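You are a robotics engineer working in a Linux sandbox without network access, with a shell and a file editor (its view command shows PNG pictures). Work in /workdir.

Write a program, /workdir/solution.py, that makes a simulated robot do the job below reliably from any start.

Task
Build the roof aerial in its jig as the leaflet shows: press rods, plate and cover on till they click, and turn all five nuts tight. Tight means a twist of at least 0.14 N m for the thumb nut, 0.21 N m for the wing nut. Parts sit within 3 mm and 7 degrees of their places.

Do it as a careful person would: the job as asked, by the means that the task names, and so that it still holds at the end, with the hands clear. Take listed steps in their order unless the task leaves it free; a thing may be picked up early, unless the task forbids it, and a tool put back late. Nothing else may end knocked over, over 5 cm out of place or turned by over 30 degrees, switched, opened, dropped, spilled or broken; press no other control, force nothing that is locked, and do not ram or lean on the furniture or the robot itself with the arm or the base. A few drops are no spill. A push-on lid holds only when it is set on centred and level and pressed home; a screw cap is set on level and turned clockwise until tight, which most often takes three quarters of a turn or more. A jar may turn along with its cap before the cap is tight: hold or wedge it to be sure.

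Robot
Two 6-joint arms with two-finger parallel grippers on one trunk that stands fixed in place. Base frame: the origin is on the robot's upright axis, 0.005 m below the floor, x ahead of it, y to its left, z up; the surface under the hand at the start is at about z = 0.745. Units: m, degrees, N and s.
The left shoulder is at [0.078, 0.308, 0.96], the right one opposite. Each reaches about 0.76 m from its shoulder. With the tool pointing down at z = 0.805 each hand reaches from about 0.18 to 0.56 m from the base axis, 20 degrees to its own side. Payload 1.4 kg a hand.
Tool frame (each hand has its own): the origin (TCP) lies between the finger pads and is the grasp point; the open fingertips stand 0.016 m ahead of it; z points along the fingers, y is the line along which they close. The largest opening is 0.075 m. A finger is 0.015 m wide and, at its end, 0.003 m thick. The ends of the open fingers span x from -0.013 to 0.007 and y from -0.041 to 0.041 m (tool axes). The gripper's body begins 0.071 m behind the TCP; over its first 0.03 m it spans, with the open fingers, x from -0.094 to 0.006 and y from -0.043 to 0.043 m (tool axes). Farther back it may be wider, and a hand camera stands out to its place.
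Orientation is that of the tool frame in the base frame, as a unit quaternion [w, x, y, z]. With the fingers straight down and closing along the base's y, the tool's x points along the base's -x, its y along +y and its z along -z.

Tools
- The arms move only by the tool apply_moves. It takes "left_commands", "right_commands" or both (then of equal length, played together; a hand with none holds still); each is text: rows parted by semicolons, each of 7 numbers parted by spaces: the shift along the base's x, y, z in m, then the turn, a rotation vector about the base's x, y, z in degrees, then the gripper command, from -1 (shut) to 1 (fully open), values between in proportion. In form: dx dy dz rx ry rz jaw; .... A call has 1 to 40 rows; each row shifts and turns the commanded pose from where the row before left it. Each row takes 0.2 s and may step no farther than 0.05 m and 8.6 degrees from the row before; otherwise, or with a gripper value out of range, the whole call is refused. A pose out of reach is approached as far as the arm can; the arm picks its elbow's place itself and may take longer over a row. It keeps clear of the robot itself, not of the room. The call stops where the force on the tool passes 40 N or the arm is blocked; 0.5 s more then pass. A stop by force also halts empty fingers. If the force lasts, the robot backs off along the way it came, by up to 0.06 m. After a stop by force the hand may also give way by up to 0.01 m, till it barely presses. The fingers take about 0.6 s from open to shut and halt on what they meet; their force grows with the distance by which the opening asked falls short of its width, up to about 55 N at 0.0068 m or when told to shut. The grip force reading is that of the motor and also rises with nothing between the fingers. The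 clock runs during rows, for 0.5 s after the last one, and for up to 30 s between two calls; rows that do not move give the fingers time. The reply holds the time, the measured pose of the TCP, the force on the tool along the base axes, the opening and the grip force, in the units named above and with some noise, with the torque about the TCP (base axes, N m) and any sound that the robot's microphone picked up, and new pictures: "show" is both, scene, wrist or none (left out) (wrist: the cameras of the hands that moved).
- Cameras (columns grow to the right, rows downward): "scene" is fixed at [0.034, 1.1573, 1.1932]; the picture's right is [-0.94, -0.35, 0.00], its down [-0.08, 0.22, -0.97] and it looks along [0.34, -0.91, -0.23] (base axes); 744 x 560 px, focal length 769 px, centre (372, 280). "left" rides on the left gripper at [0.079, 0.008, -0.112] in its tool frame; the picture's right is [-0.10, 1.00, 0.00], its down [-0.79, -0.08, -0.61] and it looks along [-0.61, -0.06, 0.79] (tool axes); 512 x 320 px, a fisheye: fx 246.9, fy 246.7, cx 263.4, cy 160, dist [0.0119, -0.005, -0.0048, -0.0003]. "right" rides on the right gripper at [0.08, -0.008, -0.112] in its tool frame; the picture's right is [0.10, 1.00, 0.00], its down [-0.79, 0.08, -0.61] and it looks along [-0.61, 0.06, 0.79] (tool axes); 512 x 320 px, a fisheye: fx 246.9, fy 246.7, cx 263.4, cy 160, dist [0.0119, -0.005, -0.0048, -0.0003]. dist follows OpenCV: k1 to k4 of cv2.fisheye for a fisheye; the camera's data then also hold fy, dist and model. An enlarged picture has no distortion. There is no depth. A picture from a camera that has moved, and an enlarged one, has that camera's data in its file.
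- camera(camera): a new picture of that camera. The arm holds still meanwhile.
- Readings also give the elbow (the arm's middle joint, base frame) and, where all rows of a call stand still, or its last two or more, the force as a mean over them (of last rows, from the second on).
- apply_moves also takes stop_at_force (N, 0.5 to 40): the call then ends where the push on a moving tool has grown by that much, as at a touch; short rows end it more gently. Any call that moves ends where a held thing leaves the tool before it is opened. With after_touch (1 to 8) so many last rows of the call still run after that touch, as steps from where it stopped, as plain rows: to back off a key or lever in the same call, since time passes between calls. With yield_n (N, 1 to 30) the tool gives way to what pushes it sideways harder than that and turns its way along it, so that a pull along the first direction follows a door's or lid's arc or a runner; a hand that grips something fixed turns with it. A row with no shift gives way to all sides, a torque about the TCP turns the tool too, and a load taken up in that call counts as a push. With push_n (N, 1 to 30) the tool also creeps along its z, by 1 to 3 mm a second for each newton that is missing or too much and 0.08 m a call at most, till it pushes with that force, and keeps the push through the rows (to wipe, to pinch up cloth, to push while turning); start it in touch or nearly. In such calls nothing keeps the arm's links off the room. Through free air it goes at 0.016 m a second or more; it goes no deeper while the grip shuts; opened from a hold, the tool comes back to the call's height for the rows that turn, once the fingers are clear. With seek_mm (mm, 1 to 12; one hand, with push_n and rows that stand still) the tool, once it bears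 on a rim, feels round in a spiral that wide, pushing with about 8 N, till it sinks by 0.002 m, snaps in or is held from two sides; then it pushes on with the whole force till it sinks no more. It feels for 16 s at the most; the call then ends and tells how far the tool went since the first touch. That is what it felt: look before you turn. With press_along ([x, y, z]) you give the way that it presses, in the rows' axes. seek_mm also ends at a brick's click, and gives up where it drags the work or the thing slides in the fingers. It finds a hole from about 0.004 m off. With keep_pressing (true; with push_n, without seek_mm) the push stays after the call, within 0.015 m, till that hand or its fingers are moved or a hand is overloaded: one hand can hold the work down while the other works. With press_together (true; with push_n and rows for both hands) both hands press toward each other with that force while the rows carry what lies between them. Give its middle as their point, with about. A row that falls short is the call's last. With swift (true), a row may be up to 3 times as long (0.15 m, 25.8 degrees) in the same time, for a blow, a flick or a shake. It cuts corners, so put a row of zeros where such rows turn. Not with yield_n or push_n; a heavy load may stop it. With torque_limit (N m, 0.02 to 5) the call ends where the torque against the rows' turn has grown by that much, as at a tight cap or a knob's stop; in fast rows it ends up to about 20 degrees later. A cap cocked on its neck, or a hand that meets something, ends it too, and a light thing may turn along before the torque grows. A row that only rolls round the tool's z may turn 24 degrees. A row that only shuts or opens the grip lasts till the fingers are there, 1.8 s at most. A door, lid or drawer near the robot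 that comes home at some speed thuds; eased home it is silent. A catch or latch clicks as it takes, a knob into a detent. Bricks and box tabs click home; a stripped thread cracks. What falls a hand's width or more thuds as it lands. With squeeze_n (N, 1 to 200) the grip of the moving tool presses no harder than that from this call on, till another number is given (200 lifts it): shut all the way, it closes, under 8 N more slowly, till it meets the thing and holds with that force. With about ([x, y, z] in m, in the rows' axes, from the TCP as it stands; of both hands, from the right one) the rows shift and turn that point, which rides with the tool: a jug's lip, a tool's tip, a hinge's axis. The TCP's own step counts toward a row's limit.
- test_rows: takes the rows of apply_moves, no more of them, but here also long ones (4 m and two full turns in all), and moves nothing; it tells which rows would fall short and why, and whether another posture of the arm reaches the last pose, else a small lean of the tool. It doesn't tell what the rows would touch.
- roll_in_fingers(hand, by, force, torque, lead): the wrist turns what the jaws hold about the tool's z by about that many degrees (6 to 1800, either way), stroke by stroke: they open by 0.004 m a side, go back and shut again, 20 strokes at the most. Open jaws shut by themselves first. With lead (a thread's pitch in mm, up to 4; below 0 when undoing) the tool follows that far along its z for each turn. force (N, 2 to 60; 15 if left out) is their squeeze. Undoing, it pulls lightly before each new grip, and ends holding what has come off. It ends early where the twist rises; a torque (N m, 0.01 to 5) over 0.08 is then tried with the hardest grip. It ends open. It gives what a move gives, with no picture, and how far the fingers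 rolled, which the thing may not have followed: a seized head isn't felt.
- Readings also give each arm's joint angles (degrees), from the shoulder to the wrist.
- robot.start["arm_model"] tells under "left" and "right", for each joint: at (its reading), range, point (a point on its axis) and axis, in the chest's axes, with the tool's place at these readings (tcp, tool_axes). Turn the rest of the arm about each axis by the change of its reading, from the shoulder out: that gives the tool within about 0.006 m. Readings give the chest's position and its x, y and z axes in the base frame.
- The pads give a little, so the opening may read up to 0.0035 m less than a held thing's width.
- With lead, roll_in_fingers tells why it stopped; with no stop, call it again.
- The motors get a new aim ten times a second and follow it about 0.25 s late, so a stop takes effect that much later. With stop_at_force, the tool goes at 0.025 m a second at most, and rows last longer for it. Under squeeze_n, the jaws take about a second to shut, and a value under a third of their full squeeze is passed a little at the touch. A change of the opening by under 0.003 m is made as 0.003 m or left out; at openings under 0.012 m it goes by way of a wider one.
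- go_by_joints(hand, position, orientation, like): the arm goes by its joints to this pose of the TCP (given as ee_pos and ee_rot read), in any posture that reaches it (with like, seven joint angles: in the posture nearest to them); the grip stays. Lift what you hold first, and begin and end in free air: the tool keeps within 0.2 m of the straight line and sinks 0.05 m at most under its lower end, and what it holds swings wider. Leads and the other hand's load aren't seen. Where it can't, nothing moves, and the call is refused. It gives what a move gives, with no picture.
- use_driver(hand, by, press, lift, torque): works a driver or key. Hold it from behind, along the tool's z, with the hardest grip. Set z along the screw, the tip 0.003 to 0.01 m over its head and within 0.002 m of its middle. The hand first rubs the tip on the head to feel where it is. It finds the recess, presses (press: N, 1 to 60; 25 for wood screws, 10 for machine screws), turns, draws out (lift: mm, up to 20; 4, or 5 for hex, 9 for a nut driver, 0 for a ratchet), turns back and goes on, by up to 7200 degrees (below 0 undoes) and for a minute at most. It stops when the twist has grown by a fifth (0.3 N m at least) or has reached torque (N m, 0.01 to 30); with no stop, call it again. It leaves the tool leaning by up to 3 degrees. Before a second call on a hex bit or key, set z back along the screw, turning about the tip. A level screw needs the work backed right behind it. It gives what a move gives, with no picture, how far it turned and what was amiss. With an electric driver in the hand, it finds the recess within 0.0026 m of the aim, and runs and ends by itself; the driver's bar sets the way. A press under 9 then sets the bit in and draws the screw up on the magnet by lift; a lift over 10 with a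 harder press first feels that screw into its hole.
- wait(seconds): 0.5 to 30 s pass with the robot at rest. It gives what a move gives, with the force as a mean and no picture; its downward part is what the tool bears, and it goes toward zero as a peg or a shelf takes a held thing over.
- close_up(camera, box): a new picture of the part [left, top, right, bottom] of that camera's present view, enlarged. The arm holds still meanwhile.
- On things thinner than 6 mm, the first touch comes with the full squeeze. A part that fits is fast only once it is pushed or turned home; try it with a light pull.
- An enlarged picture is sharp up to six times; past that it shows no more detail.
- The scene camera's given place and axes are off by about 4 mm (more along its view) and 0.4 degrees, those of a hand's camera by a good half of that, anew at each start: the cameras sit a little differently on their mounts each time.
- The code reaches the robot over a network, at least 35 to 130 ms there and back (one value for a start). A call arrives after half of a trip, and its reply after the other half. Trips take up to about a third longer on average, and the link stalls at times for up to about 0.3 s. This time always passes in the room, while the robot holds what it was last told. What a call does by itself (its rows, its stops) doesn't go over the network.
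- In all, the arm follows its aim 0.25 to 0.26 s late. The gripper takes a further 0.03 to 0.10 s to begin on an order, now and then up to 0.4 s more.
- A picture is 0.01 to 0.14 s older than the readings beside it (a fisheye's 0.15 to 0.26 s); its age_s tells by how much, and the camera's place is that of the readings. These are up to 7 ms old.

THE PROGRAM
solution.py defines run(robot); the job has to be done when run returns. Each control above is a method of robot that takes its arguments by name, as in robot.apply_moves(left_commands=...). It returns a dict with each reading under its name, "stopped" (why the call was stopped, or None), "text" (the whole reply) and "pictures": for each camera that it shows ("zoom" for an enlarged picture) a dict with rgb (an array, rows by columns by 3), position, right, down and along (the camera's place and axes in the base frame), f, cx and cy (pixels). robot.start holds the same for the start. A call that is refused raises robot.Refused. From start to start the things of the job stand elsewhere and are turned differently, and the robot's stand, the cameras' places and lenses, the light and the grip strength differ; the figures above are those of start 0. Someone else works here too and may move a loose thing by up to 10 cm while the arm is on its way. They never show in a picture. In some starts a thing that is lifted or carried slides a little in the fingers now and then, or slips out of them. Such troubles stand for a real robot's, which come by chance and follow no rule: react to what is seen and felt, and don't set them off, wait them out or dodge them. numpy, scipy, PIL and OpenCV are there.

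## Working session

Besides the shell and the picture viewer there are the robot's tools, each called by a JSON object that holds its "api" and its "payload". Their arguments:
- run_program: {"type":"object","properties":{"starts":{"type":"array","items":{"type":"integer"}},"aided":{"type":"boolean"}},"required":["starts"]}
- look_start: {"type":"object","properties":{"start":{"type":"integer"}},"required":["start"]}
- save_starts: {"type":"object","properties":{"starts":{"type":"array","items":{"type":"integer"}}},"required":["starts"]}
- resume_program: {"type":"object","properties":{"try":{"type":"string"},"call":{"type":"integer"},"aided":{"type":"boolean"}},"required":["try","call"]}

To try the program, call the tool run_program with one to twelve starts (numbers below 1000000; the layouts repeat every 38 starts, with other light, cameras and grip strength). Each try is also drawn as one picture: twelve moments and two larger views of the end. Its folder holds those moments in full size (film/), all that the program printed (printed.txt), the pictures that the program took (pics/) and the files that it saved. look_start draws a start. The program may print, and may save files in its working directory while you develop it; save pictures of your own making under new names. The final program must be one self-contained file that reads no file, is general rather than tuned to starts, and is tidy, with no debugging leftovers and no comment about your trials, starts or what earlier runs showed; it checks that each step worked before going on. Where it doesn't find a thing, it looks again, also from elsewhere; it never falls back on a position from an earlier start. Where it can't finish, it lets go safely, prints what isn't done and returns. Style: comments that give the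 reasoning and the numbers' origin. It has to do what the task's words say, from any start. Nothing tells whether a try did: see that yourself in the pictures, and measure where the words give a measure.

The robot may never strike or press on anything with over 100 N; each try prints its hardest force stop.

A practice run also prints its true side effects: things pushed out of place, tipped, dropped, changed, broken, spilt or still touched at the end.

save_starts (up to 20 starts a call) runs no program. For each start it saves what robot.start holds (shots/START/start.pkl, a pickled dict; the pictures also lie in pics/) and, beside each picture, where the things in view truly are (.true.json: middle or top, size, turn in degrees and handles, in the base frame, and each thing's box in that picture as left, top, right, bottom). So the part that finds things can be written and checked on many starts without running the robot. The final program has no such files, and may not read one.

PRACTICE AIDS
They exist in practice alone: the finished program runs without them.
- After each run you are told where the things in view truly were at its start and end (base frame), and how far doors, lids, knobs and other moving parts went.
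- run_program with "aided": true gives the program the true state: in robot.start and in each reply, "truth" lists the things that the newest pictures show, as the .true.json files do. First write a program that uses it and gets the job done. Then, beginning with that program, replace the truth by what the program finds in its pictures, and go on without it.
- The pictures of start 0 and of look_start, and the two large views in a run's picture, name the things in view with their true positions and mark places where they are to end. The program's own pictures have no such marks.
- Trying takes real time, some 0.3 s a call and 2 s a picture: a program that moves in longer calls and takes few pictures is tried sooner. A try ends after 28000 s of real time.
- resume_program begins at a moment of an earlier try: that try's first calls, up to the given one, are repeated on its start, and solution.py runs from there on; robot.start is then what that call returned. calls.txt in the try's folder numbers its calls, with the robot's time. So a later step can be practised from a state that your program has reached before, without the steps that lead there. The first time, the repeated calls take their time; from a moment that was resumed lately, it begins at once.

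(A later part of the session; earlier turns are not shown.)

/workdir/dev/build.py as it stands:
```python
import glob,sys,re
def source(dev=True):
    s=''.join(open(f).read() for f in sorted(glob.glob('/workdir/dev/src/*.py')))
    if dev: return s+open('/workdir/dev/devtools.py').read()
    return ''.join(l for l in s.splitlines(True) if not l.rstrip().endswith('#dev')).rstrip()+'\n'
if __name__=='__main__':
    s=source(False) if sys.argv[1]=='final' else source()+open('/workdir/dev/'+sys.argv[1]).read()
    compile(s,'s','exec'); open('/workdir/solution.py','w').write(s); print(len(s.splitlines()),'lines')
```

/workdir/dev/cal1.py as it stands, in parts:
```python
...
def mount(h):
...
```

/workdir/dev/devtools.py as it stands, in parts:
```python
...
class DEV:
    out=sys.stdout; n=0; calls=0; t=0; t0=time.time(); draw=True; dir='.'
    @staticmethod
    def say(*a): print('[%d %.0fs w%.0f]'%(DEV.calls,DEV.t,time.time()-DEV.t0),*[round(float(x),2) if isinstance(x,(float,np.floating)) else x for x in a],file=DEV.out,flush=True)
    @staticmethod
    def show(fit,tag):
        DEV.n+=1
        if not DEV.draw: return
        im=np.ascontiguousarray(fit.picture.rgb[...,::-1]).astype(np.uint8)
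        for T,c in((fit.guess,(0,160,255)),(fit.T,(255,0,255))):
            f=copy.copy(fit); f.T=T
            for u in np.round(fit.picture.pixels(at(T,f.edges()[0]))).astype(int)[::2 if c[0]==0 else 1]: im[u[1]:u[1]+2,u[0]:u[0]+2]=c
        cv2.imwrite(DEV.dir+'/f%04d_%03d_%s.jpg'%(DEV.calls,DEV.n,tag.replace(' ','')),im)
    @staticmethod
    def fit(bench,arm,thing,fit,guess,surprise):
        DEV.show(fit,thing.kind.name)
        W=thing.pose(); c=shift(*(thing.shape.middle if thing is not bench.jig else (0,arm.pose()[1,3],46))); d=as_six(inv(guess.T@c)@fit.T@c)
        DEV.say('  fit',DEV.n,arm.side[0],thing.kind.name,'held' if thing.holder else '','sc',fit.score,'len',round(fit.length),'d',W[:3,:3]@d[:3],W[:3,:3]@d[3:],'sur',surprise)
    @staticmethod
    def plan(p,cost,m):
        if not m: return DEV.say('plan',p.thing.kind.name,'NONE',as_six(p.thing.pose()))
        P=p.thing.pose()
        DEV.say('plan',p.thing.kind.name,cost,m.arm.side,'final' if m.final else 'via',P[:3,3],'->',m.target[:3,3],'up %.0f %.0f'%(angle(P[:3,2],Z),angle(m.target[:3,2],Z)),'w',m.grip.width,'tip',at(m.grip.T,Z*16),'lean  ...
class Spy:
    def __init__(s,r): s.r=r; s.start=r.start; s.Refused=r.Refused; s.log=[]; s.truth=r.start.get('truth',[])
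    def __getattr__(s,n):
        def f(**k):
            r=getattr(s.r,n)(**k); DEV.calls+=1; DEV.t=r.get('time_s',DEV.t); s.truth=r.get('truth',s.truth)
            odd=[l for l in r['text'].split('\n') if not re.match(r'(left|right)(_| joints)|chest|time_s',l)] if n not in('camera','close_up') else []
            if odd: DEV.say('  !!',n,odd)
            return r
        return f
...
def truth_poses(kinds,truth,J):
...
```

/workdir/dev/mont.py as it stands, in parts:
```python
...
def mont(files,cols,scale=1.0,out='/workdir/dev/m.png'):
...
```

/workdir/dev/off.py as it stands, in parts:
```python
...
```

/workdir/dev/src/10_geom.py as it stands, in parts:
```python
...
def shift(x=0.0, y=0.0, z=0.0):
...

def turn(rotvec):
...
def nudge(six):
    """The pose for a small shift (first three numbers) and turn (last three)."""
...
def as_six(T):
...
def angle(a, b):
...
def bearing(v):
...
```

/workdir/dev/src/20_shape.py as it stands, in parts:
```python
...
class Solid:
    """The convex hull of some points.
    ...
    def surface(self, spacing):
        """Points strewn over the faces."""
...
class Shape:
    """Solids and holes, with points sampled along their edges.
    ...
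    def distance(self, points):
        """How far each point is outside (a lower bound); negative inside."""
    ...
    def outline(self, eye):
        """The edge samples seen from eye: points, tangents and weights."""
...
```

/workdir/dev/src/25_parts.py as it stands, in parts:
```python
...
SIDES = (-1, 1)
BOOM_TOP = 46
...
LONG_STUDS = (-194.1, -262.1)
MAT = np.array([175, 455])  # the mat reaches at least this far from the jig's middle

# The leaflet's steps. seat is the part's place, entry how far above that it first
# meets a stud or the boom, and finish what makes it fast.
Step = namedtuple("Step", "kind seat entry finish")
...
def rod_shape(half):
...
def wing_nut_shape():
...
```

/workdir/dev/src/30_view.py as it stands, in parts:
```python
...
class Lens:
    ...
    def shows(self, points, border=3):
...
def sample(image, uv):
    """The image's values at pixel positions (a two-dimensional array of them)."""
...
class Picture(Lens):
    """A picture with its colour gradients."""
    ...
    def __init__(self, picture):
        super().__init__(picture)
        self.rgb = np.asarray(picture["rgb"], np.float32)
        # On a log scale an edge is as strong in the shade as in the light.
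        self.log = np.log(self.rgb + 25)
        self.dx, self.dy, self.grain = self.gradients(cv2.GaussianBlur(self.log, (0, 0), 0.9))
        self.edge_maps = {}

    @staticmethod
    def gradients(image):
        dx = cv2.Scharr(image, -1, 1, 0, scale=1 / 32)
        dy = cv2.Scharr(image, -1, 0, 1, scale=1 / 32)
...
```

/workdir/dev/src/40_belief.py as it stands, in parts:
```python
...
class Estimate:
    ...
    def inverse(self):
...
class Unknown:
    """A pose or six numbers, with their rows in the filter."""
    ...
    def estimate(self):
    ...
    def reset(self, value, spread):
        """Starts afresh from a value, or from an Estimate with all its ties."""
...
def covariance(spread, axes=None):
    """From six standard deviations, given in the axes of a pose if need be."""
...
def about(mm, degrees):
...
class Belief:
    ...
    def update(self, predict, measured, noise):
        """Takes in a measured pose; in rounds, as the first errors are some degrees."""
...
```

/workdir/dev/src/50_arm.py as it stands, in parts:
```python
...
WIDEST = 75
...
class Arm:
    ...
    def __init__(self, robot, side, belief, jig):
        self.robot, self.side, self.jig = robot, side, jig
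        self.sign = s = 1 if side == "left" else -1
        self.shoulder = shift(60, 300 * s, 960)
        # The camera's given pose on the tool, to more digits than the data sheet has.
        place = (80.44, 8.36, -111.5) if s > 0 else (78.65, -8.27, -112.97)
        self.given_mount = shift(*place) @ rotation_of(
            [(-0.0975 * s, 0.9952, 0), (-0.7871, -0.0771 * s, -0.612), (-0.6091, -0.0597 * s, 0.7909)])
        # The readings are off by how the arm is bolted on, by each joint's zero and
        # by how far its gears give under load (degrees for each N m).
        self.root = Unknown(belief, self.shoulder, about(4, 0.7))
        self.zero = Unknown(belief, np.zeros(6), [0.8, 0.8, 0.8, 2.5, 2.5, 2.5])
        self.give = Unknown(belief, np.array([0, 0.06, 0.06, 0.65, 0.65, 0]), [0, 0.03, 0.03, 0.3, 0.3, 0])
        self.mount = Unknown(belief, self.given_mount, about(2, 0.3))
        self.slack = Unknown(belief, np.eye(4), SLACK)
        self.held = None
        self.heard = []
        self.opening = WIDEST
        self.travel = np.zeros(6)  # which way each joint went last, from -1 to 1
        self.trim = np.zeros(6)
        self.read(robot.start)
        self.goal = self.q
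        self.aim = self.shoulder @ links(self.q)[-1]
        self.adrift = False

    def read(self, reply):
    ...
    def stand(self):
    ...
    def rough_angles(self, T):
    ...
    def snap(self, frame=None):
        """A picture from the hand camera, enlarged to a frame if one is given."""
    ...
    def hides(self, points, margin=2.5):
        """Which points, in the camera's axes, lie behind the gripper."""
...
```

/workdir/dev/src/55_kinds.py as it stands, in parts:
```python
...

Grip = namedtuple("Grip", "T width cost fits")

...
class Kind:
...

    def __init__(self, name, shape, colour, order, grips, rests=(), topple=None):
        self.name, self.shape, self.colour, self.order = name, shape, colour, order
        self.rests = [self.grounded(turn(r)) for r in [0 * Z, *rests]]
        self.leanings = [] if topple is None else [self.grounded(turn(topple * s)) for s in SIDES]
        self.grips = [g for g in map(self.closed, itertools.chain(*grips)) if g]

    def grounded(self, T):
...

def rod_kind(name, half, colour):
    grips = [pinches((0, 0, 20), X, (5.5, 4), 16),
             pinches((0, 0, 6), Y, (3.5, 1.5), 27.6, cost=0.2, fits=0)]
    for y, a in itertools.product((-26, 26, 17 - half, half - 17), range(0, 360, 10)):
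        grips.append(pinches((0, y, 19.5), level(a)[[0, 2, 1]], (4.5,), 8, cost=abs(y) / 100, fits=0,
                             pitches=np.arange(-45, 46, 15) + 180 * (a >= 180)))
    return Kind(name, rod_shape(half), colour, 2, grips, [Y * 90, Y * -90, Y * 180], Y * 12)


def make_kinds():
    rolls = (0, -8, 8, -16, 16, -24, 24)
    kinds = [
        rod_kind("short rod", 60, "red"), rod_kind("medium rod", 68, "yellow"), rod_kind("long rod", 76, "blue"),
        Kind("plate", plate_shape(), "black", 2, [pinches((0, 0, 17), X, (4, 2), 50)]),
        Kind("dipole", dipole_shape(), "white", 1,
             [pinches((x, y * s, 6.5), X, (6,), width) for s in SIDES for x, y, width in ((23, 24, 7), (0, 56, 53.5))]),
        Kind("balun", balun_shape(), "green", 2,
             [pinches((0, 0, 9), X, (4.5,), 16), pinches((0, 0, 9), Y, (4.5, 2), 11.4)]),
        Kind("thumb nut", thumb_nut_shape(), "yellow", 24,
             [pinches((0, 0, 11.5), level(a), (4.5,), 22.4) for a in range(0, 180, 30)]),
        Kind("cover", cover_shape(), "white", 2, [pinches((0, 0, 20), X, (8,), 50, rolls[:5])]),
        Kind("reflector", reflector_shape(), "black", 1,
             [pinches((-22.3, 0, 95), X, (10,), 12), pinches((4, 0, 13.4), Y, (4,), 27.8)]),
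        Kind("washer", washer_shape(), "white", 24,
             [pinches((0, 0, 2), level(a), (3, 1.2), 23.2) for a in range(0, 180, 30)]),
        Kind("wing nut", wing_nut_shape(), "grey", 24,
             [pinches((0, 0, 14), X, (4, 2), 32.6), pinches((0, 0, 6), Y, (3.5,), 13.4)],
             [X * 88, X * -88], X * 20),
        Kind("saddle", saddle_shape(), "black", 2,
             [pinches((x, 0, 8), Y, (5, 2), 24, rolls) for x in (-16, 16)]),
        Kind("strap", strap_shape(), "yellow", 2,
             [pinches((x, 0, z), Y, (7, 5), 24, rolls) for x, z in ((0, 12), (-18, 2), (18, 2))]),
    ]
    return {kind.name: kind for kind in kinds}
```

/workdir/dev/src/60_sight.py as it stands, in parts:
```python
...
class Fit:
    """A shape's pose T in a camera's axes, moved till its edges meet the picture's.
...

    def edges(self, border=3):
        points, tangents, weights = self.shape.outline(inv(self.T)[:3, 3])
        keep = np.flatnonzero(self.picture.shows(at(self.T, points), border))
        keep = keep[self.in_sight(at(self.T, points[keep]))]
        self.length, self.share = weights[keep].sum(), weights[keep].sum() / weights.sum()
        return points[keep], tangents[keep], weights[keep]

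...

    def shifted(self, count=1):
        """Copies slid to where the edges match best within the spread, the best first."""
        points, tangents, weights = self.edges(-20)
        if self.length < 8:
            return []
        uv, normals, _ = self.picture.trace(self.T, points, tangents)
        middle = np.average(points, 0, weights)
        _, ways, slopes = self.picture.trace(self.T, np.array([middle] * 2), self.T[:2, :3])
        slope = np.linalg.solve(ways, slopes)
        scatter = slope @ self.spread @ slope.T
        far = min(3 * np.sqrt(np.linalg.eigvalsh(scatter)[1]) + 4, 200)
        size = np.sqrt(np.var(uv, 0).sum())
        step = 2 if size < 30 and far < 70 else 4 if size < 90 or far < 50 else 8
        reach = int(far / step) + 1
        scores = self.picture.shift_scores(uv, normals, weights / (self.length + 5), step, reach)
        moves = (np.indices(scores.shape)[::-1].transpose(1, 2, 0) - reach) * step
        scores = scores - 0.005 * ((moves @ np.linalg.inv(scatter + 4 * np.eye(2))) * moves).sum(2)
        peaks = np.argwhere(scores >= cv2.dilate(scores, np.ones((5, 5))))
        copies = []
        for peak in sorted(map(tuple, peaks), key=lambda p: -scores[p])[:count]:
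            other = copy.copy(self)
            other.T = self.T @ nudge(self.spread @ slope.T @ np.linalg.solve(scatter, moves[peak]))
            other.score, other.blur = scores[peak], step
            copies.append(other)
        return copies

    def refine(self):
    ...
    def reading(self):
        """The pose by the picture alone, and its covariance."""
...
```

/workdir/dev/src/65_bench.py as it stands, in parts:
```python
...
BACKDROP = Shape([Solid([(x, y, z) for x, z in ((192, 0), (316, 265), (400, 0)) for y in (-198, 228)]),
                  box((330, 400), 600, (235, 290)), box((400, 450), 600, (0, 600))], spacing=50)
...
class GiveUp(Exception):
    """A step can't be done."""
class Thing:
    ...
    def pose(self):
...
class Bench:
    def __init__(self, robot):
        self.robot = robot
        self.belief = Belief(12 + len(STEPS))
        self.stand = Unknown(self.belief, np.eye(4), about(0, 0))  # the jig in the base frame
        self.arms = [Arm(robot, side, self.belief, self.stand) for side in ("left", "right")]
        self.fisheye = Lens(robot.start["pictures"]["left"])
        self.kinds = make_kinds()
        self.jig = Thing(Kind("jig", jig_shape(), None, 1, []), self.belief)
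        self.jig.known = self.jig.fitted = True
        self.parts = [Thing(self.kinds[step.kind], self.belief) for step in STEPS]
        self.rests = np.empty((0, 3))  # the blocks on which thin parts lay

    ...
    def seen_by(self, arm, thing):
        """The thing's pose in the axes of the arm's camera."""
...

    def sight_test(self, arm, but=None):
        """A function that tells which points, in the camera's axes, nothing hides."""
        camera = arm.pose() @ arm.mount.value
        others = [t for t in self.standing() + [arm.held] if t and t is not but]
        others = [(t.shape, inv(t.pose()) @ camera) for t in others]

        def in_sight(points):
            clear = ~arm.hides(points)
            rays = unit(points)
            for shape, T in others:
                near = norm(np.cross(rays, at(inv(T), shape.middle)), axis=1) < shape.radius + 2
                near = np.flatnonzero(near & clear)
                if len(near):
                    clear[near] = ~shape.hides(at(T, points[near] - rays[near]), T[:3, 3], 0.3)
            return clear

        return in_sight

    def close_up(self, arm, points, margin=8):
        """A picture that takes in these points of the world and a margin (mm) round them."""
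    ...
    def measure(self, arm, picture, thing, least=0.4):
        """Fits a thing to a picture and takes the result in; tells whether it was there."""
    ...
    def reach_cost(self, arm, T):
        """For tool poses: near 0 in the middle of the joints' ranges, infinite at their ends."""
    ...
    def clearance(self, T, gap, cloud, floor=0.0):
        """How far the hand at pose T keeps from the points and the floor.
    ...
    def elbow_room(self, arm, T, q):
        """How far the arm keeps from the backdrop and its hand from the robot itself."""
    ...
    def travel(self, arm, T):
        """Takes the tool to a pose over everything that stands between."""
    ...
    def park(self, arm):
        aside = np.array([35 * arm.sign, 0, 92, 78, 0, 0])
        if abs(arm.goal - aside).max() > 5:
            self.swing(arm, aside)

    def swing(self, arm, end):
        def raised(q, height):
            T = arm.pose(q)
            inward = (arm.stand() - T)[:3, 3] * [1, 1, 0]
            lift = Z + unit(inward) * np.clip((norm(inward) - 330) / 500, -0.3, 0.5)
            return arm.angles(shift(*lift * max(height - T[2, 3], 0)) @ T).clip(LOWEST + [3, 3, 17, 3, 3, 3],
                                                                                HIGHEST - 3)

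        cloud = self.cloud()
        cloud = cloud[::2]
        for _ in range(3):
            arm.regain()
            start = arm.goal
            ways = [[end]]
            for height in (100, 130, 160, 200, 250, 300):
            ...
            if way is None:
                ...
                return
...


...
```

View /workdir/dev/m.png

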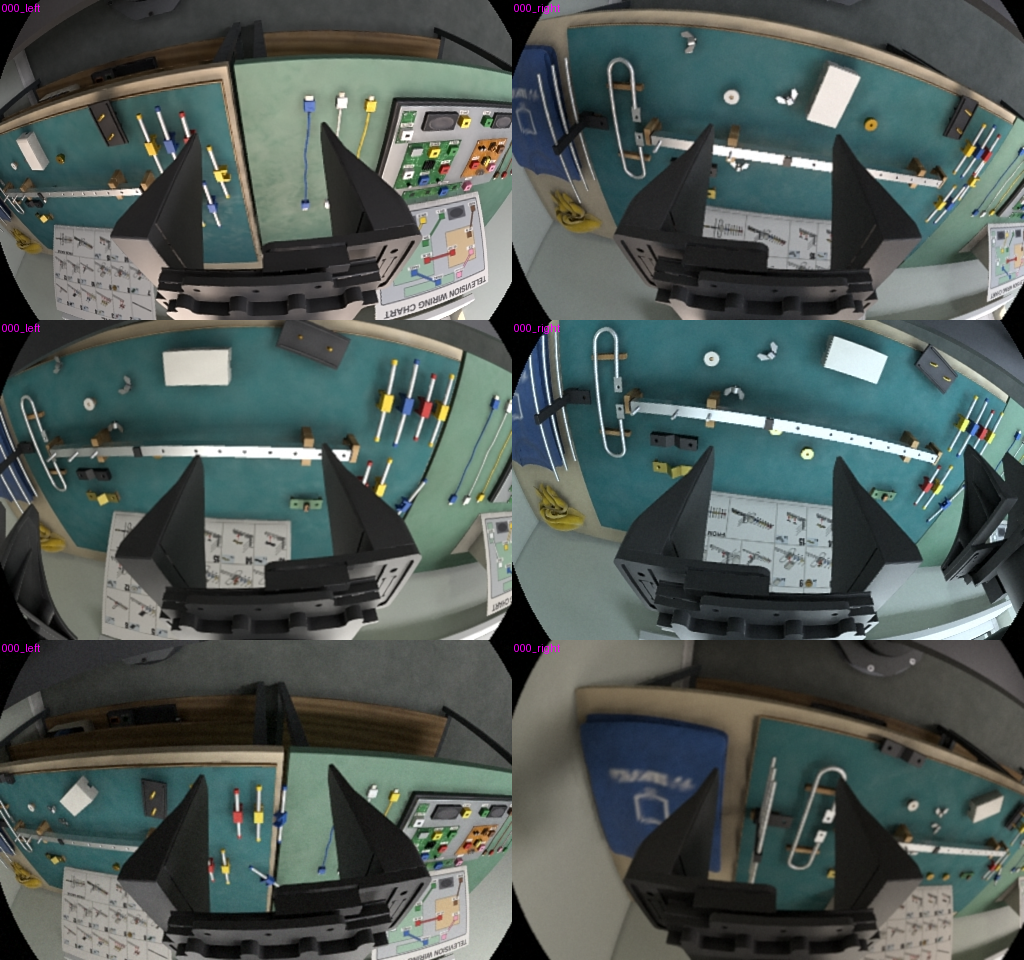

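```bash
cd /workdir/dev; cat > tcol.py <<'E'
import cv2,numpy as np,glob,sys
def hsv(rgb):
    h=cv2.cvtColor(cv2.GaussianBlur(rgb.astype(np.float32),(0,0),0.8),cv2.COLOR_RGB2HSV); return h[...,0],h[...,1],h[...,2]
R=[]
for f in sorted(glob.glob('../shots/*/pics/000_[lr]*.png')):
    rgb=cv2.imread(f)[...,::-1]; h,s,v=hsv(rgb); m=(abs(h-182)<30)&(s>.35)&(v>25)
    if m.sum()<3000: continue
    R.append([*np.percentile(h[m],[5,50,95]),*np.percentile(s[m],[5,50,95]),*np.percentile(v[m],[5,50,95]),f])
A=np.array([r[:9] for r in R]); np.set_printoptions(precision=2,suppress=True)
print(np.percentile(A,[0,5,50,95,100],axis=0))
fs=[R[i][9] for c in(1,4,7) for i in(A[:,c].argmin(),A[:,c].argmax())]; print(fs)
import mont; mont.mont(fs,2)
E
python3 tcol.py
```

```text
[[161.67 165.49 167.31   0.35   0.36   0.39  35.16  70.16  87.  ]
 [164.76 170.02 172.83   0.35   0.37   0.41  44.92  78.1  103.84]
 [175.51 179.35 182.96   0.36   0.4    0.45  60.19  95.28 130.61]
 [185.22 187.97 190.48   0.39   0.46   0.51  79.73 123.22 164.38]
 [189.56 192.3  196.61   0.41   0.5    0.55  91.23 141.76 192.53]]
['../shots/14/pics/000_right.png', '../shots/38/pics/000_left.png', '../shots/14/pics/000_right.png', '../shots/38/pics/000_left.png', '../shots/15/pics/000_right.png', '../shots/45/pics/000_right.png']
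```

View /workdir/dev/m.png

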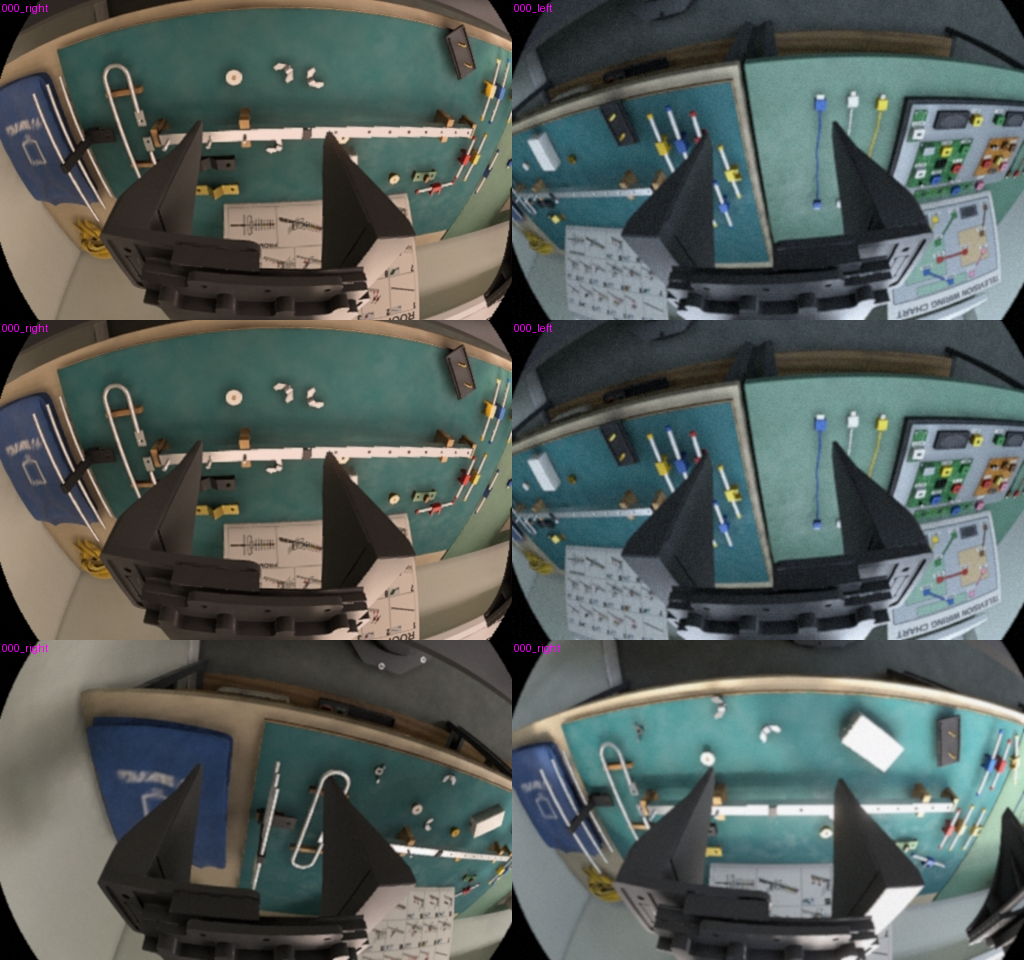

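```bash
cd /workdir/dev; cat > tcol.py <<'E'
import cv2,numpy as np,glob,sys
def hsv(rgb):
    rgb=rgb.astype(np.float32); g=rgb[270:305,180:350].reshape(-1,3); g=g[g.max(1)<200].mean(0)
    h=cv2.cvtColor(cv2.GaussianBlur(rgb*g.mean()/g,(0,0),0.8),cv2.COLOR_RGB2HSV); return h[...,0],h[...,1],h[...,2]
R=[]
for f in sorted(glob.glob('../shots/*/pics/000_[lr]*.png')):
    rgb=cv2.imread(f)[...,::-1]; h,s,v=hsv(rgb); m=(abs(h-178)<25)&(s>.28)&(v>25)
    if m.sum()<3000: continue
    R.append([*np.percentile(h[m],[5,50,95]),*np.percentile(s[m],[5,50,95]),*np.percentile(v[m],[5,50,95]),f])
A=np.array([r[:9] for r in R]); np.set_printoptions(precision=2,suppress=True)
print(np.percentile(A,[0,5,50,95,100],axis=0))
rows=[]
for f in ['14/pics/000_right','38/pics/000_left','15/pics/000_right','45/pics/000_right']:
    im=cv2.imread('../shots/'+f+'.png'); h,s,v=hsv(im[...,::-1]); o=np.zeros_like(im)+np.uint8([255,0,255])
    hue=lambda c,w,m:(abs((h-c+180)%360-180)<w)&(s>m)
    mat=hue(176,20,.27); V=np.median(v[mat])
    for m,c in[(mat,(120,120,0)),(hue(0,18,.4),(0,0,255)),(hue(54,16,.3),(0,255,255)),(hue(120,30,.25),(0,200,0)),(hue(220,20,.4),(255,0,0)),((s<.27),(128,128,128)),((s<.27)&(v<V*.95),(0,0,0)),((s<.27)&(v>V*1.3),(255,255,255))]: o[m]=c
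    rows.append(np.hstack([im,o])[:230])
cv2.imwrite('m.png',cv2.resize(np.vstack(rows),None,fx=1.3,fy=1.3))
E
python3 tcol.py
```

```text
[[159.05 176.22 181.63   0.29   0.36   0.42  40.32  73.75  87.99]
 [173.34 179.58 183.54   0.3    0.38   0.44  46.56  81.83 108.16]
 [179.21 183.27 186.21   0.32   0.41   0.46  58.89  96.41 131.84]
 [183.49 187.77 190.31   0.35   0.44   0.5   79.08 125.3  169.42]
 [185.67 194.61 198.5    0.36   0.45   0.51  88.21 145.2  193.61]]
```

View /workdir/dev/m.png

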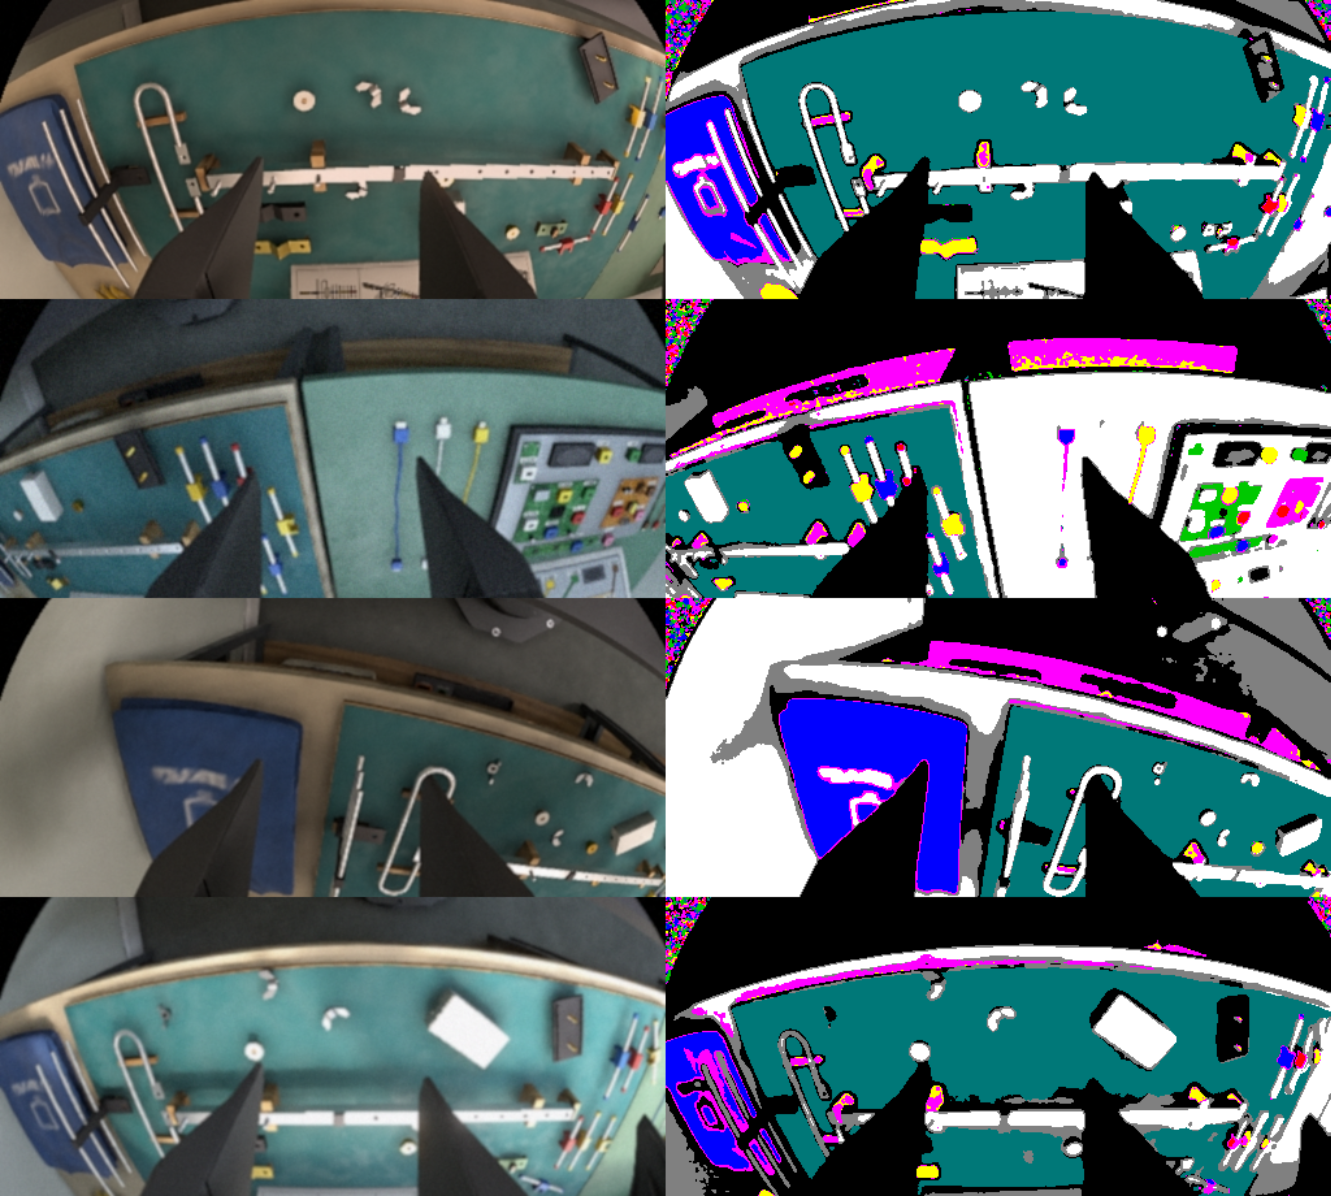

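```bash
cd /workdir/dev; cat > src/75_survey.py <<'E'
# ----------------------------------------------------------------------------
# Finding the jig and the parts
# ----------------------------------------------------------------------------

# Places on the mat to look at, in rounds: the later ones see round the boom's other side.
LOOKOUTS = [[(x, y) for y, xs in ((130, [-90]), (390, [-90, 110]), (130, [110]),
                                  (-110, [-90]), (-340, [-90, 80]), (-110, [110])) for x in xs],
            [(x, y) for y in (450, 260, 80, -80, -220, -380) for x in (-150, 0, 170)]]


def finger_faces(gap):
    """The fingers' flat fronts, as the hand's camera sees them."""
    pieces = [[(0, 16), (2.3, 16), (7, -12), (0, -12)], [(0, -12), (7, -12), (17, -45), (0, -45)]]
    return Shape([Solid([(x, (y + gap / 2) * s, z) for y, z in piece for x in (6.3, 6.5)])
                  for piece in pieces for s in SIDES])


class Surveyor(Bench):
    def wide_view(self, arm):
        """A whole picture. It also gives the mat's colour, against which all others are judged."""
        picture = arm.snap()
        chroma = picture.chroma[::3, ::3].reshape(-1, 2)
        for _ in range(4):
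            near = chroma[norm(chroma - arm.mat, axis=1) < 0.2]
            if len(near) > 200:
                arm.mat = np.median(near, 0)
        return picture

    def find_fingers(self, arm):
        """Measures how the camera sits on the hand, from the open fingers against the mat."""
        def predict():
            return arm.mount.estimate().inverse()

        shape = finger_faces(WIDEST)
        picture = self.close_up(arm, at(arm.pose(), shape.corners[shape.corners[:, 2] > -20]), 2)
        fit = Fit(picture, shape, predict().T, self.belief.spread(predict()),
                  lambda points: points[:, 2] > 0).best()
        DEV.show(fit, "fingers")  #dev
        if fit.score > 0.4:
            self.belief.update(predict, *fit.reading())
        DEV.say("fingers", arm.side, fit.score, as_six(inv(arm.given_mount) @ arm.mount.value))  #dev

    def rough_jig(self, arm, picture):
        """The jig's pose that best explains which pixels show mat, and the share that it explains."""
        pixels = np.mgrid[0:picture.size[0]:5, 0:picture.size[1]:5].reshape(2, -1).T
        rays = picture.rays(pixels)
        free = picture.shows(rays) & ~arm.hides(rays * 400, 5)
        rays, (u, v) = rays[free], pixels[free].T
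        teal = norm(picture.chroma[v, u] - arm.mat, axis=1) < OFF_MAT
        guess = self.seen_by(arm, self.jig)
        root = np.linalg.cholesky(self.belief.spread(guess))

        def agreement(draw):
            camera = inv(guess.T @ nudge(root @ draw))
            ways = rays @ camera[:3, :3].T
            (x, y, _), (bx, by, _) = ((camera[:3, 3] + ways * (z - camera[2, 3]) / ways[:, 2:].clip(None, -0.01)).T
                                      for z in (0, BOOM_TOP - 5))
            # The mat's outline, less the leaflet and the boom.
            mat = (abs(x - 85) < 265) & (abs(y - 10) < 472) & ((x < 192) | (abs(y - 15) > 213))
            return np.mean(teal == (mat & ((abs(bx) > 11) | (abs(by - 5) > 298))))

        # Draws poses at random, then again and again round the best tenth of them.
        random = np.random.default_rng(0)
        draws = random.normal(size=(3000, 6))
        for _ in range(20):
            best = np.array(sorted(draws, key=lambda d: 0.0005 * d @ d - agreement(d))[:50])
            draws = random.multivariate_normal(best.mean(0), 1.4 * np.cov(best.T), 500)
        return guess.T @ nudge(root @ best.mean(0)), agreement(best[0]) * (teal.mean() > 0.2)

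    def sight_jig(self, arm, near, reach=150):
        """Measures the stretch of the jig nearest to a point."""
        y = np.clip(near[1], reach - 300, 300 - reach)
        picture = self.close_up(arm, [(0, y - reach, BOOM_TOP), (0, y + reach, BOOM_TOP)])
        return self.measure(arm, picture, self.jig)

    def find_jig(self):
        for arm in self.arms:
            arm.swing(arm.aside)
        for arm in self.arms:
            # Postures with the hand high over the table's middle, then its sides.
            for heading in (-30, -5, -50):
                arm.swing(np.array([heading * arm.sign, 14, 78, 84, 0, heading * arm.sign]))
                picture = self.wide_view(arm)
                T, share = self.rough_jig(arm, picture)
                fit = Fit(picture, self.jig.shape, T, covariance([6, 6, 8, 2, 2, 1]),
                          self.sight_test(arm, self.jig)).best()
                DEV.show(fit, "roughjig")  #dev
                DEV.say("rough jig", arm.side, share, fit.score, as_six(inv(T) @ fit.T))  #dev
                if share > 0.8 and fit.score > 0.45:
                    self.belief.update(lambda: self.seen_by(arm, self.jig), fit.T, covariance([2, 2, 3, 1, 2, 0.5]))
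                    if self.sight_jig(arm, Y * 150 * arm.sign):
                        break
            else:
                raise GiveUp("the jig isn't to be seen")
            self.find_fingers(arm)
            arm.swing(arm.aside)

    def aim_camera(self, point, distance, arms=None):
        """Takes the handier arm's camera to see a point from above; returns that arm, if any."""
        options = []
        for arm, lean, side, twist in itertools.product(arms or self.arms, range(-10, 41, 5), (0, -15, 15), (0, 0.5, 1)):
            # The middle of what the fingers leave in view lies 17 degrees off the tool's axis.
            T = (shift(*point) @ turn(Z * twist * bearing(point - arm.stand()[:3, 3])) @ turn(X * side)
                 @ turn(Y * (180 - lean)) @ shift(*-arm.given_mount[:3, 3] - at(turn(Y * -17), Z * distance)))
            cost = self.reach_cost(arm, T) + (abs(lean + 5) + abs(side) + 10 * twist) / 100
            options.append((cost - 0.3 * (point[1] * arm.sign > 0), arm, T))
        cloud = self.cloud()
        for cost, arm, T in sorted(options, key=lambda option: option[0]):
            if (np.isfinite(cost) and self.elbow_room(arm, T, arm.rough_angles(T)) > 15
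                    and self.clearance(T, WIDEST, cloud) > 25):
                arm.opening = WIDEST
                self.travel(arm, T)
                return arm

    def blobs(self, arm, picture, near):
        """What stands out from the mat and is no known thing, as (middle, radius, kind if its colour tells)."""
        pitch = 2.5
        ground = np.mgrid[-190:260:pitch, -480:540:pitch, 8:9][..., 0].transpose(1, 2, 0)
        seen = at(inv(arm.pose() @ arm.mount.value), ground)
        clear = picture.shows(seen) & (norm((ground - near)[..., :2], axis=2) < 260)
        clear[clear] = self.sight_test(arm, margin=4)(seen[clear]) & (BACKDROP.distance(ground[clear]) > 8)
        tint = sample(picture.chroma, picture.pixels(seen)) - arm.mat
        masks = [(kind, norm(tint - kind.tint, axis=2) < 0.4 * norm(kind.tint))
                 for kind in self.kinds.values() if kind.name.endswith("rod")]
        on_mat = (ground[..., 0] > -MAT[0]) & (abs(ground[..., 1]) < MAT[1])
        masks.append((None, on_mat & (norm(tint, axis=2) > OFF_MAT)))
        for kind, mask in masks:
            count, labels, stats, _ = cv2.connectedComponentsWithStats(np.uint8(mask & clear))
            for k in sorted(range(1, count), key=lambda k: -stats[k, 4]):
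                (x, y), radius = cv2.minEnclosingCircle(np.float32(ground[labels == k][:, :2]))
                if stats[k, 4] * pitch ** 2 > (170 if kind else 70) and norm((x, y) - near[:2]) < 200:
                    yield np.array([x, y, 8]), radius, kind

    def recognise(self, arm, picture, kind, middle, scatter, but=None, anyhow=False):
        """The best fit of a kind of part near a point, however it is turned and whichever way up.

        Unless anyhow, it lies flat on the mat or, if it is a thin one, on blocks.
        """
        camera = arm.pose() @ arm.mount.value
        in_sight = self.sight_test(arm, but)
        height, *doubt = (3, 8, 12, 12) if anyhow else (6, 5, 1.5, 1.5) if kind.propped else (0, 0.3, 1, 1)
        step = np.clip(6 / kind.shape.radius / RAD, 4, 15)
        blind = self.belief.spread(arm.camera().inverse())
        starts = []
        for rest, order in kind.postures:
            centre = at(rest, kind.shape.middle)
            sight = middle - camera[:3, 3]
            place = camera[:3, 3] + sight * (min(centre[2], 20) + height - camera[2, 3]) / sight[2]
            for yaw in np.arange(0, 360 / order, step):
                P = shift(*place[:2], height) @ turn(Z * yaw) @ shift(*-centre[:2]) @ rest
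                spread = covariance([scatter, scatter, *doubt, step], inv(rest) @ shift(*centre))
                fit = Fit(picture, kind.shape, inv(camera) @ P, spread + covariance(blind, inv(P)), in_sight)
                fit.kind, fit.place, fit.doubt = kind, P, spread
                starts += fit.shifted(rough=True)
        fits = [fit.refine() for fit in sorted(starts, key=lambda fit: -fit.score)[:3 * len(kind.postures) + 1]]
        for fit in fits:
            fit.score *= min(1, fit.share / 0.6) * self.colour_match(arm, fit)
        return max(fits, key=lambda fit: fit.score, default=None)

    def colour_match(self, arm, fit):
        """Near 1 if no mat shows through the fitted shape and its main body has its kind's colour."""
        def tints(points):
            points = at(fit.T, points)
            points = points[fit.picture.shows(points) & fit.in_sight(points)]
            return sample(fit.picture.chroma, fit.picture.pixels(points[None]))[0] - arm.mat if len(points) else 0 * X[None, :2]

        solid = np.mean(norm(tints(fit.shape.cloud), axis=1) > OFF_MAT * 0.7)
        body = np.median(tints(fit.shape.solids[0].surface(2)), 0)
        fit.note = round(solid, 2), body.round(2).tolist()  #dev
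        return min(1, solid / 0.75)

    def adopt(self, arm, thing, fit):
        thing.known, thing.holder = True, None
        thing.place.reset(fit.place, fit.doubt)
        self.belief.update(lambda: self.seen_by(arm, thing), *fit.reading())

    def missing(self):
        return {t.kind: t for t in self.parts if not t.known}

    def inspect(self, arm, near, anyhow=False):
        """Tries the missing parts on each blob round a point."""
        wide, tried = self.wide_view(arm), []
        while self.missing():
            fresh = ((middle, radius, kind) for middle, radius, kind in self.blobs(arm, wide, near)
                     if not any(kind is other and norm(middle - before) < 8 for before, other in tried))
            for middle, radius, kind in fresh:
                tried.append((middle, kind))
                kinds = [k for k in self.missing()
                         if (k is kind if kind else not k.name.endswith("rod") and k.shape.radius < 1.5 * radius + 12)]
                if not kinds:
                    continue
                picture = self.close_up(arm, [middle], max(radius, *(k.shape.radius for k in kinds)) + 12)
                fits = [self.recognise(arm, picture, k, middle, 5 + abs(k.shape.radius - radius) * (not kind) / 2,
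                                       anyhow=anyhow or middle[1] > MAT[1] + 15) for k in kinds]
                # Of the shapes that fit, the one that explains the most edge is taken.
                fit = max(filter(None, fits), key=lambda fit: (fit.score - 0.5) * fit.length, default=None)
                DEV.blob(middle, radius, kind, fits, fit)  #dev
                if fit and fit.score > 0.5:
                    self.adopt(arm, self.missing()[fit.kind], fit)
                    break
            else:
                return

    def search(self, near=None):
        """Looks for the missing parts: first round a point, then all over the mat."""
        rounds = [[np.array([x, y, 0.0]) for x, y in points] for points in LOOKOUTS]
        if near is not None:
            rounds = [[near * [1, 1, 0]]] * 2 + [sorted(points, key=lambda p: norm(p - near)) for points in rounds]
        for k, points in enumerate(rounds):
            for point in points:
                arm = self.missing() and self.aim_camera(point, 280 if k % 2 else 320)
                if arm:
                    self.sight_jig(arm, point)
                    self.inspect(arm, point, anyhow=k % 2)
        return not self.missing()


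E
python3 - <<'E'
import re
def sub(f,a,b):
    s=open('src/'+f).read(); assert s.count(a)==1,(f,a,s.count(a)); open('src/'+f,'w').write(s.replace(a,b))
sub('30_view.py','''        self.edge_maps = {}

''','''        self.edge_maps = {}
        # Green over red and blue over green, as logs: a colour cast only shifts them.
        self.chroma = np.diff(np.log(cv2.GaussianBlur(self.rgb, (0, 0), 1) + 6))

''')
sub('25_parts.py','''from the jig's middle
''','''from the jig's middle
TEAL = np.array([0.48, 0.04])  # its chroma in white light
OFF_MAT = 0.25  # half the way from that to grey
''')
sub('50_arm.py','''        self.held = None
''','''        self.aside = np.array([35 * s, 0, 88, 80, 0, 0])  # a posture out of the other arm's way
        self.mat = TEAL
        self.held = None
''')
sub('65_bench.py','''        aside = np.array([35 * arm.sign, 0, 92, 78, 0, 0])
        if abs(arm.goal - aside).max() > 5:
            self.swing(arm, aside)''','''        if abs(arm.goal - arm.aside).max() > 5:
            self.swing(arm, arm.aside)''')
sub('65_bench.py','''        self.stand = Unknown(self.belief, np.eye(4), about(0, 0))  # the jig in the base frame
''','''        # The jig in the base frame: somewhere on the table ahead, within the arms' reach.
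        self.stand = Unknown(self.belief, shift(430, 0, 750), [90, 110, 12, 0.1, 0.1, 12])
''')
sub('65_bench.py','def sight_test(self, arm, but=None):','def sight_test(self, arm, but=None, margin=0.3):')
sub('65_bench.py','clear = ~arm.hides(points)','clear = ~arm.hides(points, 2.2 + margin / 2)')
sub('65_bench.py','< shape.radius + 2','< shape.radius + 2 * margin')
sub('65_bench.py','T[:3, 3], 0.3)','T[:3, 3], margin)')
sub('65_bench.py','''        cloud = self.cloud()
        cloud = cloud[::2]
''','''        cloud = self.cloud()[::2]
''')
sub('60_sight.py','''    def edges(self, border=3):
        points, tangents, weights = self.shape.outline(inv(self.T)[:3, 3])
        keep = np.flatnonzero(self.picture.shows(at(self.T, points), border))
        keep = keep[self.in_sight(at(self.T, points[keep]))]
''','''    def edges(self, border=3, rough=False):
        points, tangents, weights = self.shape.outline(inv(self.T)[:3, 3])
        keep = np.flatnonzero(self.picture.shows(at(self.T, points), border))
        if not rough:
            keep = keep[self.in_sight(at(self.T, points[keep]))]
''')
sub('60_sight.py','def shifted(self, count=1):','def shifted(self, count=1, rough=False):')
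sub('60_sight.py','self.edges(-20)','self.edges(-20, rough)')
sub('55_kinds.py','''    def __init__(self, name, shape, colour, order, grips, rests=(), topple=None):
        self.name, self.shape, self.colour, self.order = name, shape, colour, order
        self.rests = [self.grounded(turn(r)) for r in [0 * Z, *rests]]
''','''    def __init__(self, name, shape, tint, order, grips, rests=(), topple=None, propped=False):
        self.name, self.shape, self.tint, self.order, self.propped = name, shape, tint, order, propped
        self.rests = [self.grounded(turn(r)) for r in [0 * Z, *rests]]
        # Those that look different, each with its symmetry about the vertical.
        self.postures = [(rest, order if abs(rest[2, 2]) > 0.99 else 1)
                         for rest in {rest[2, 2].round(2): rest for rest in self.rests}.values()]
''')
s=open('src/55_kinds.py').read()
s=s.replace('half, colour):','half, tint):').replace('rod_shape(half), colour,','rod_shape(half), tint,')
for a,b in[('red','RED'),('yellow','YELLOW'),('blue','BLUE'),('black','GREY'),('white','GREY'),('grey','GREY'),('green','GREY')]: s=s.replace('"%s"'%a,b)
s=s.replace('Grip = namedtuple','''# Colours, as their chroma less the mat's.
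RED, YELLOW, BLUE, GREY = np.array([(-1.55, -0.05), (-0.65, -1.0), (0.0, 0.55), (-0.48, -0.04)])

Grip = namedtuple''')
s=s.replace('wing_nut_shape(), GREY, 24','wing_nut_shape(), GREY, 2')
s=s.replace('(0, 56, 53.5))]),','(0, 56, 53.5))],\n             propped=True),').replace('(4.5, 2), 11.4)]),','(4.5, 2), 11.4)], propped=True),').replace('(4,), 27.8)]),','(4,), 27.8)], propped=True),').replace('23.2) for a in range(0, 180, 30)]),','23.2) for a in range(0, 180, 30)], propped=True),').replace('(18, 2))]),','(18, 2))],\n             propped=True),')
open('src/55_kinds.py','w').write(s)
s=open('devtools.py').read()
s=s.replace("class Spy:","""    @staticmethod
    def blob(middle,radius,kind,fits,fit):
        if fit: DEV.show(fit,'B%02d'%(fit.score*100)+fit.kind.name)
        DEV.say(' blob',DEV.n,middle[:2].round(),round(radius),kind and kind.name,[(f.kind.name,round(float(f.score),2),round(f.length),*(f.note if f is fit else())) for f in sorted(filter(None,fits),key=lambda f:-f.score)[:3]])
    @staticmethod
    def check(b):
        tr=list(truth_poses(b.kinds,b.robot.seen.values(),b.stand.value)) if b.robot.seen else []
        for t in b.parts:
            DEV.say('part',t.kind.name,t.known and (t.middle(),'z0 %.1f tilt %.0f yaw %.0f'%(at(t.pose(),t.shape.corners)[:,2].min(),angle(t.pose()[:3,2],Z),bearing(t.pose()[:3,1]))))
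    @staticmethod
    def save(b,tag):
        S=dict(P=b.belief.P,U=[u.value for u in b.belief.unknowns],rests=b.rests,
            A=[{k:v for k,v in vars(a).items() if isinstance(v,(np.ndarray,float,int,bool,list))} for a in b.arms],
            T=[({k:v for k,v in vars(t).items() if k not in('kind','shape','place','holder')},t.holder and t.holder.side) for t in b.parts],
            B={k:v for k,v in vars(b).items() if isinstance(v,(np.ndarray,float,int,bool))},done=[b.parts.index(t) for t in getattr(b,'done',[])])
        pickle.dump(S,open('state_%s_%d.pkl'%(tag,DEV.calls),'wb'))
    @staticmethod
    def load(b,f):
        S=pickle.load(open(f,'rb')); b.belief.P[:]=S['P']; vars(b).update(S['B']); b.done=[b.parts[k] for k in S['done']]
        for u,v in zip(b.belief.unknowns,S['U']): u.value=v
        for a,d in zip(b.arms,S['A']): vars(a).update(d)
        for t,(d,h) in zip(b.parts,S['T']):
            vars(t).update(d)
            if h: t.holder=b.arms[h=='right']; t.holder.held=t
        DEV.calls=int(f[:-4].split('_')[-1])
class Spy:""").replace("s.log=[];","s.log=[]; s.seen={};")
open('devtools.py','w').write(s)
E
cat > r1.py <<'E'
def run(robot):
    DEV.out=open('out.txt','w')
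    import traceback
    try:
        b=Surveyor(Spy(robot)); b.find_jig(); DEV.say('stand',as_six(b.stand.value)); b.search(); DEV.check(b); DEV.save(b,'s')
    except Exception: DEV.say(traceback.format_exc())
E
python3 build.py r1.py && python3 - <<'E'
from off import *
for s in(0,4,14):
    st=pickle.load(open(f'/workdir/shots/{s}/start.pkl','rb')); b=Surveyor(NS(start=st)); a=b.arms[1]
    a.snap=lambda f=None:Picture(st['pictures']['right']); p=b.wide_view(a); t=time.time(); T,sh=b.rough_jig(a,p); print(time.time()-t,a.mat*100)
    fit=Fit(p,b.jig.shape,T,covariance([6,6,8,2,2,1]),b.sight_test(a,b.jig)).best(); print(sh,fit.score,as_six(inv(T)@fit.T)); DEV.dir='/tmp'; DEV.show(fit,'j')
E
python3 mont.py 2 1 /tmp/f0000_00[123]_j.jpg
```

```text
1740 lines
2.008408546447754 [44.6  2.8]
0.8928934010152284 0.6819446914254839 [-4.2  7.1  8.   1.5 -0.4  0.4]
1.9911582469940186 [55.8  5.4]
0.8956852791878173 0.7271418772910203 [ 2.6  7.5  1.1  0.6 -4.3  0.2]
1.9657883644104004 [33.  -8.5]
0.9154822335025381 0.6904718603387571 [-2.4 16.3 -3.  -1.  -1.1 -0. ]
```

View /workdir/dev/m.png

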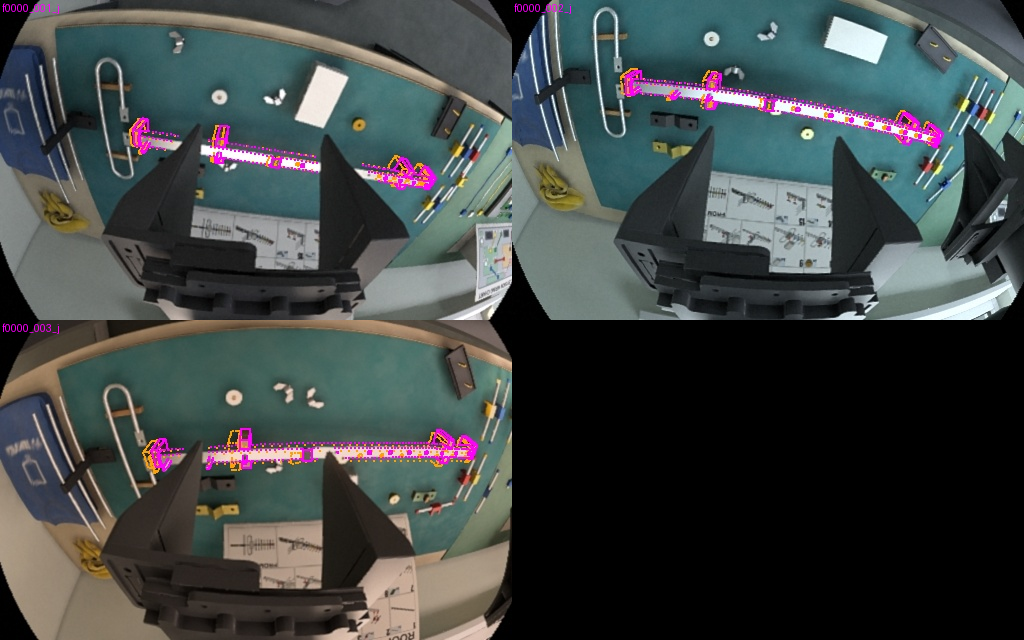

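```bash
cd /workdir/dev; sed -i 's/covariance(\[6, 6, 8, 2, 2, 1\])/covariance([7, 11, 8, 2, 3, 1])/' src/75_survey.py; python3 build.py r1.py
```

```text
1740 lines
```

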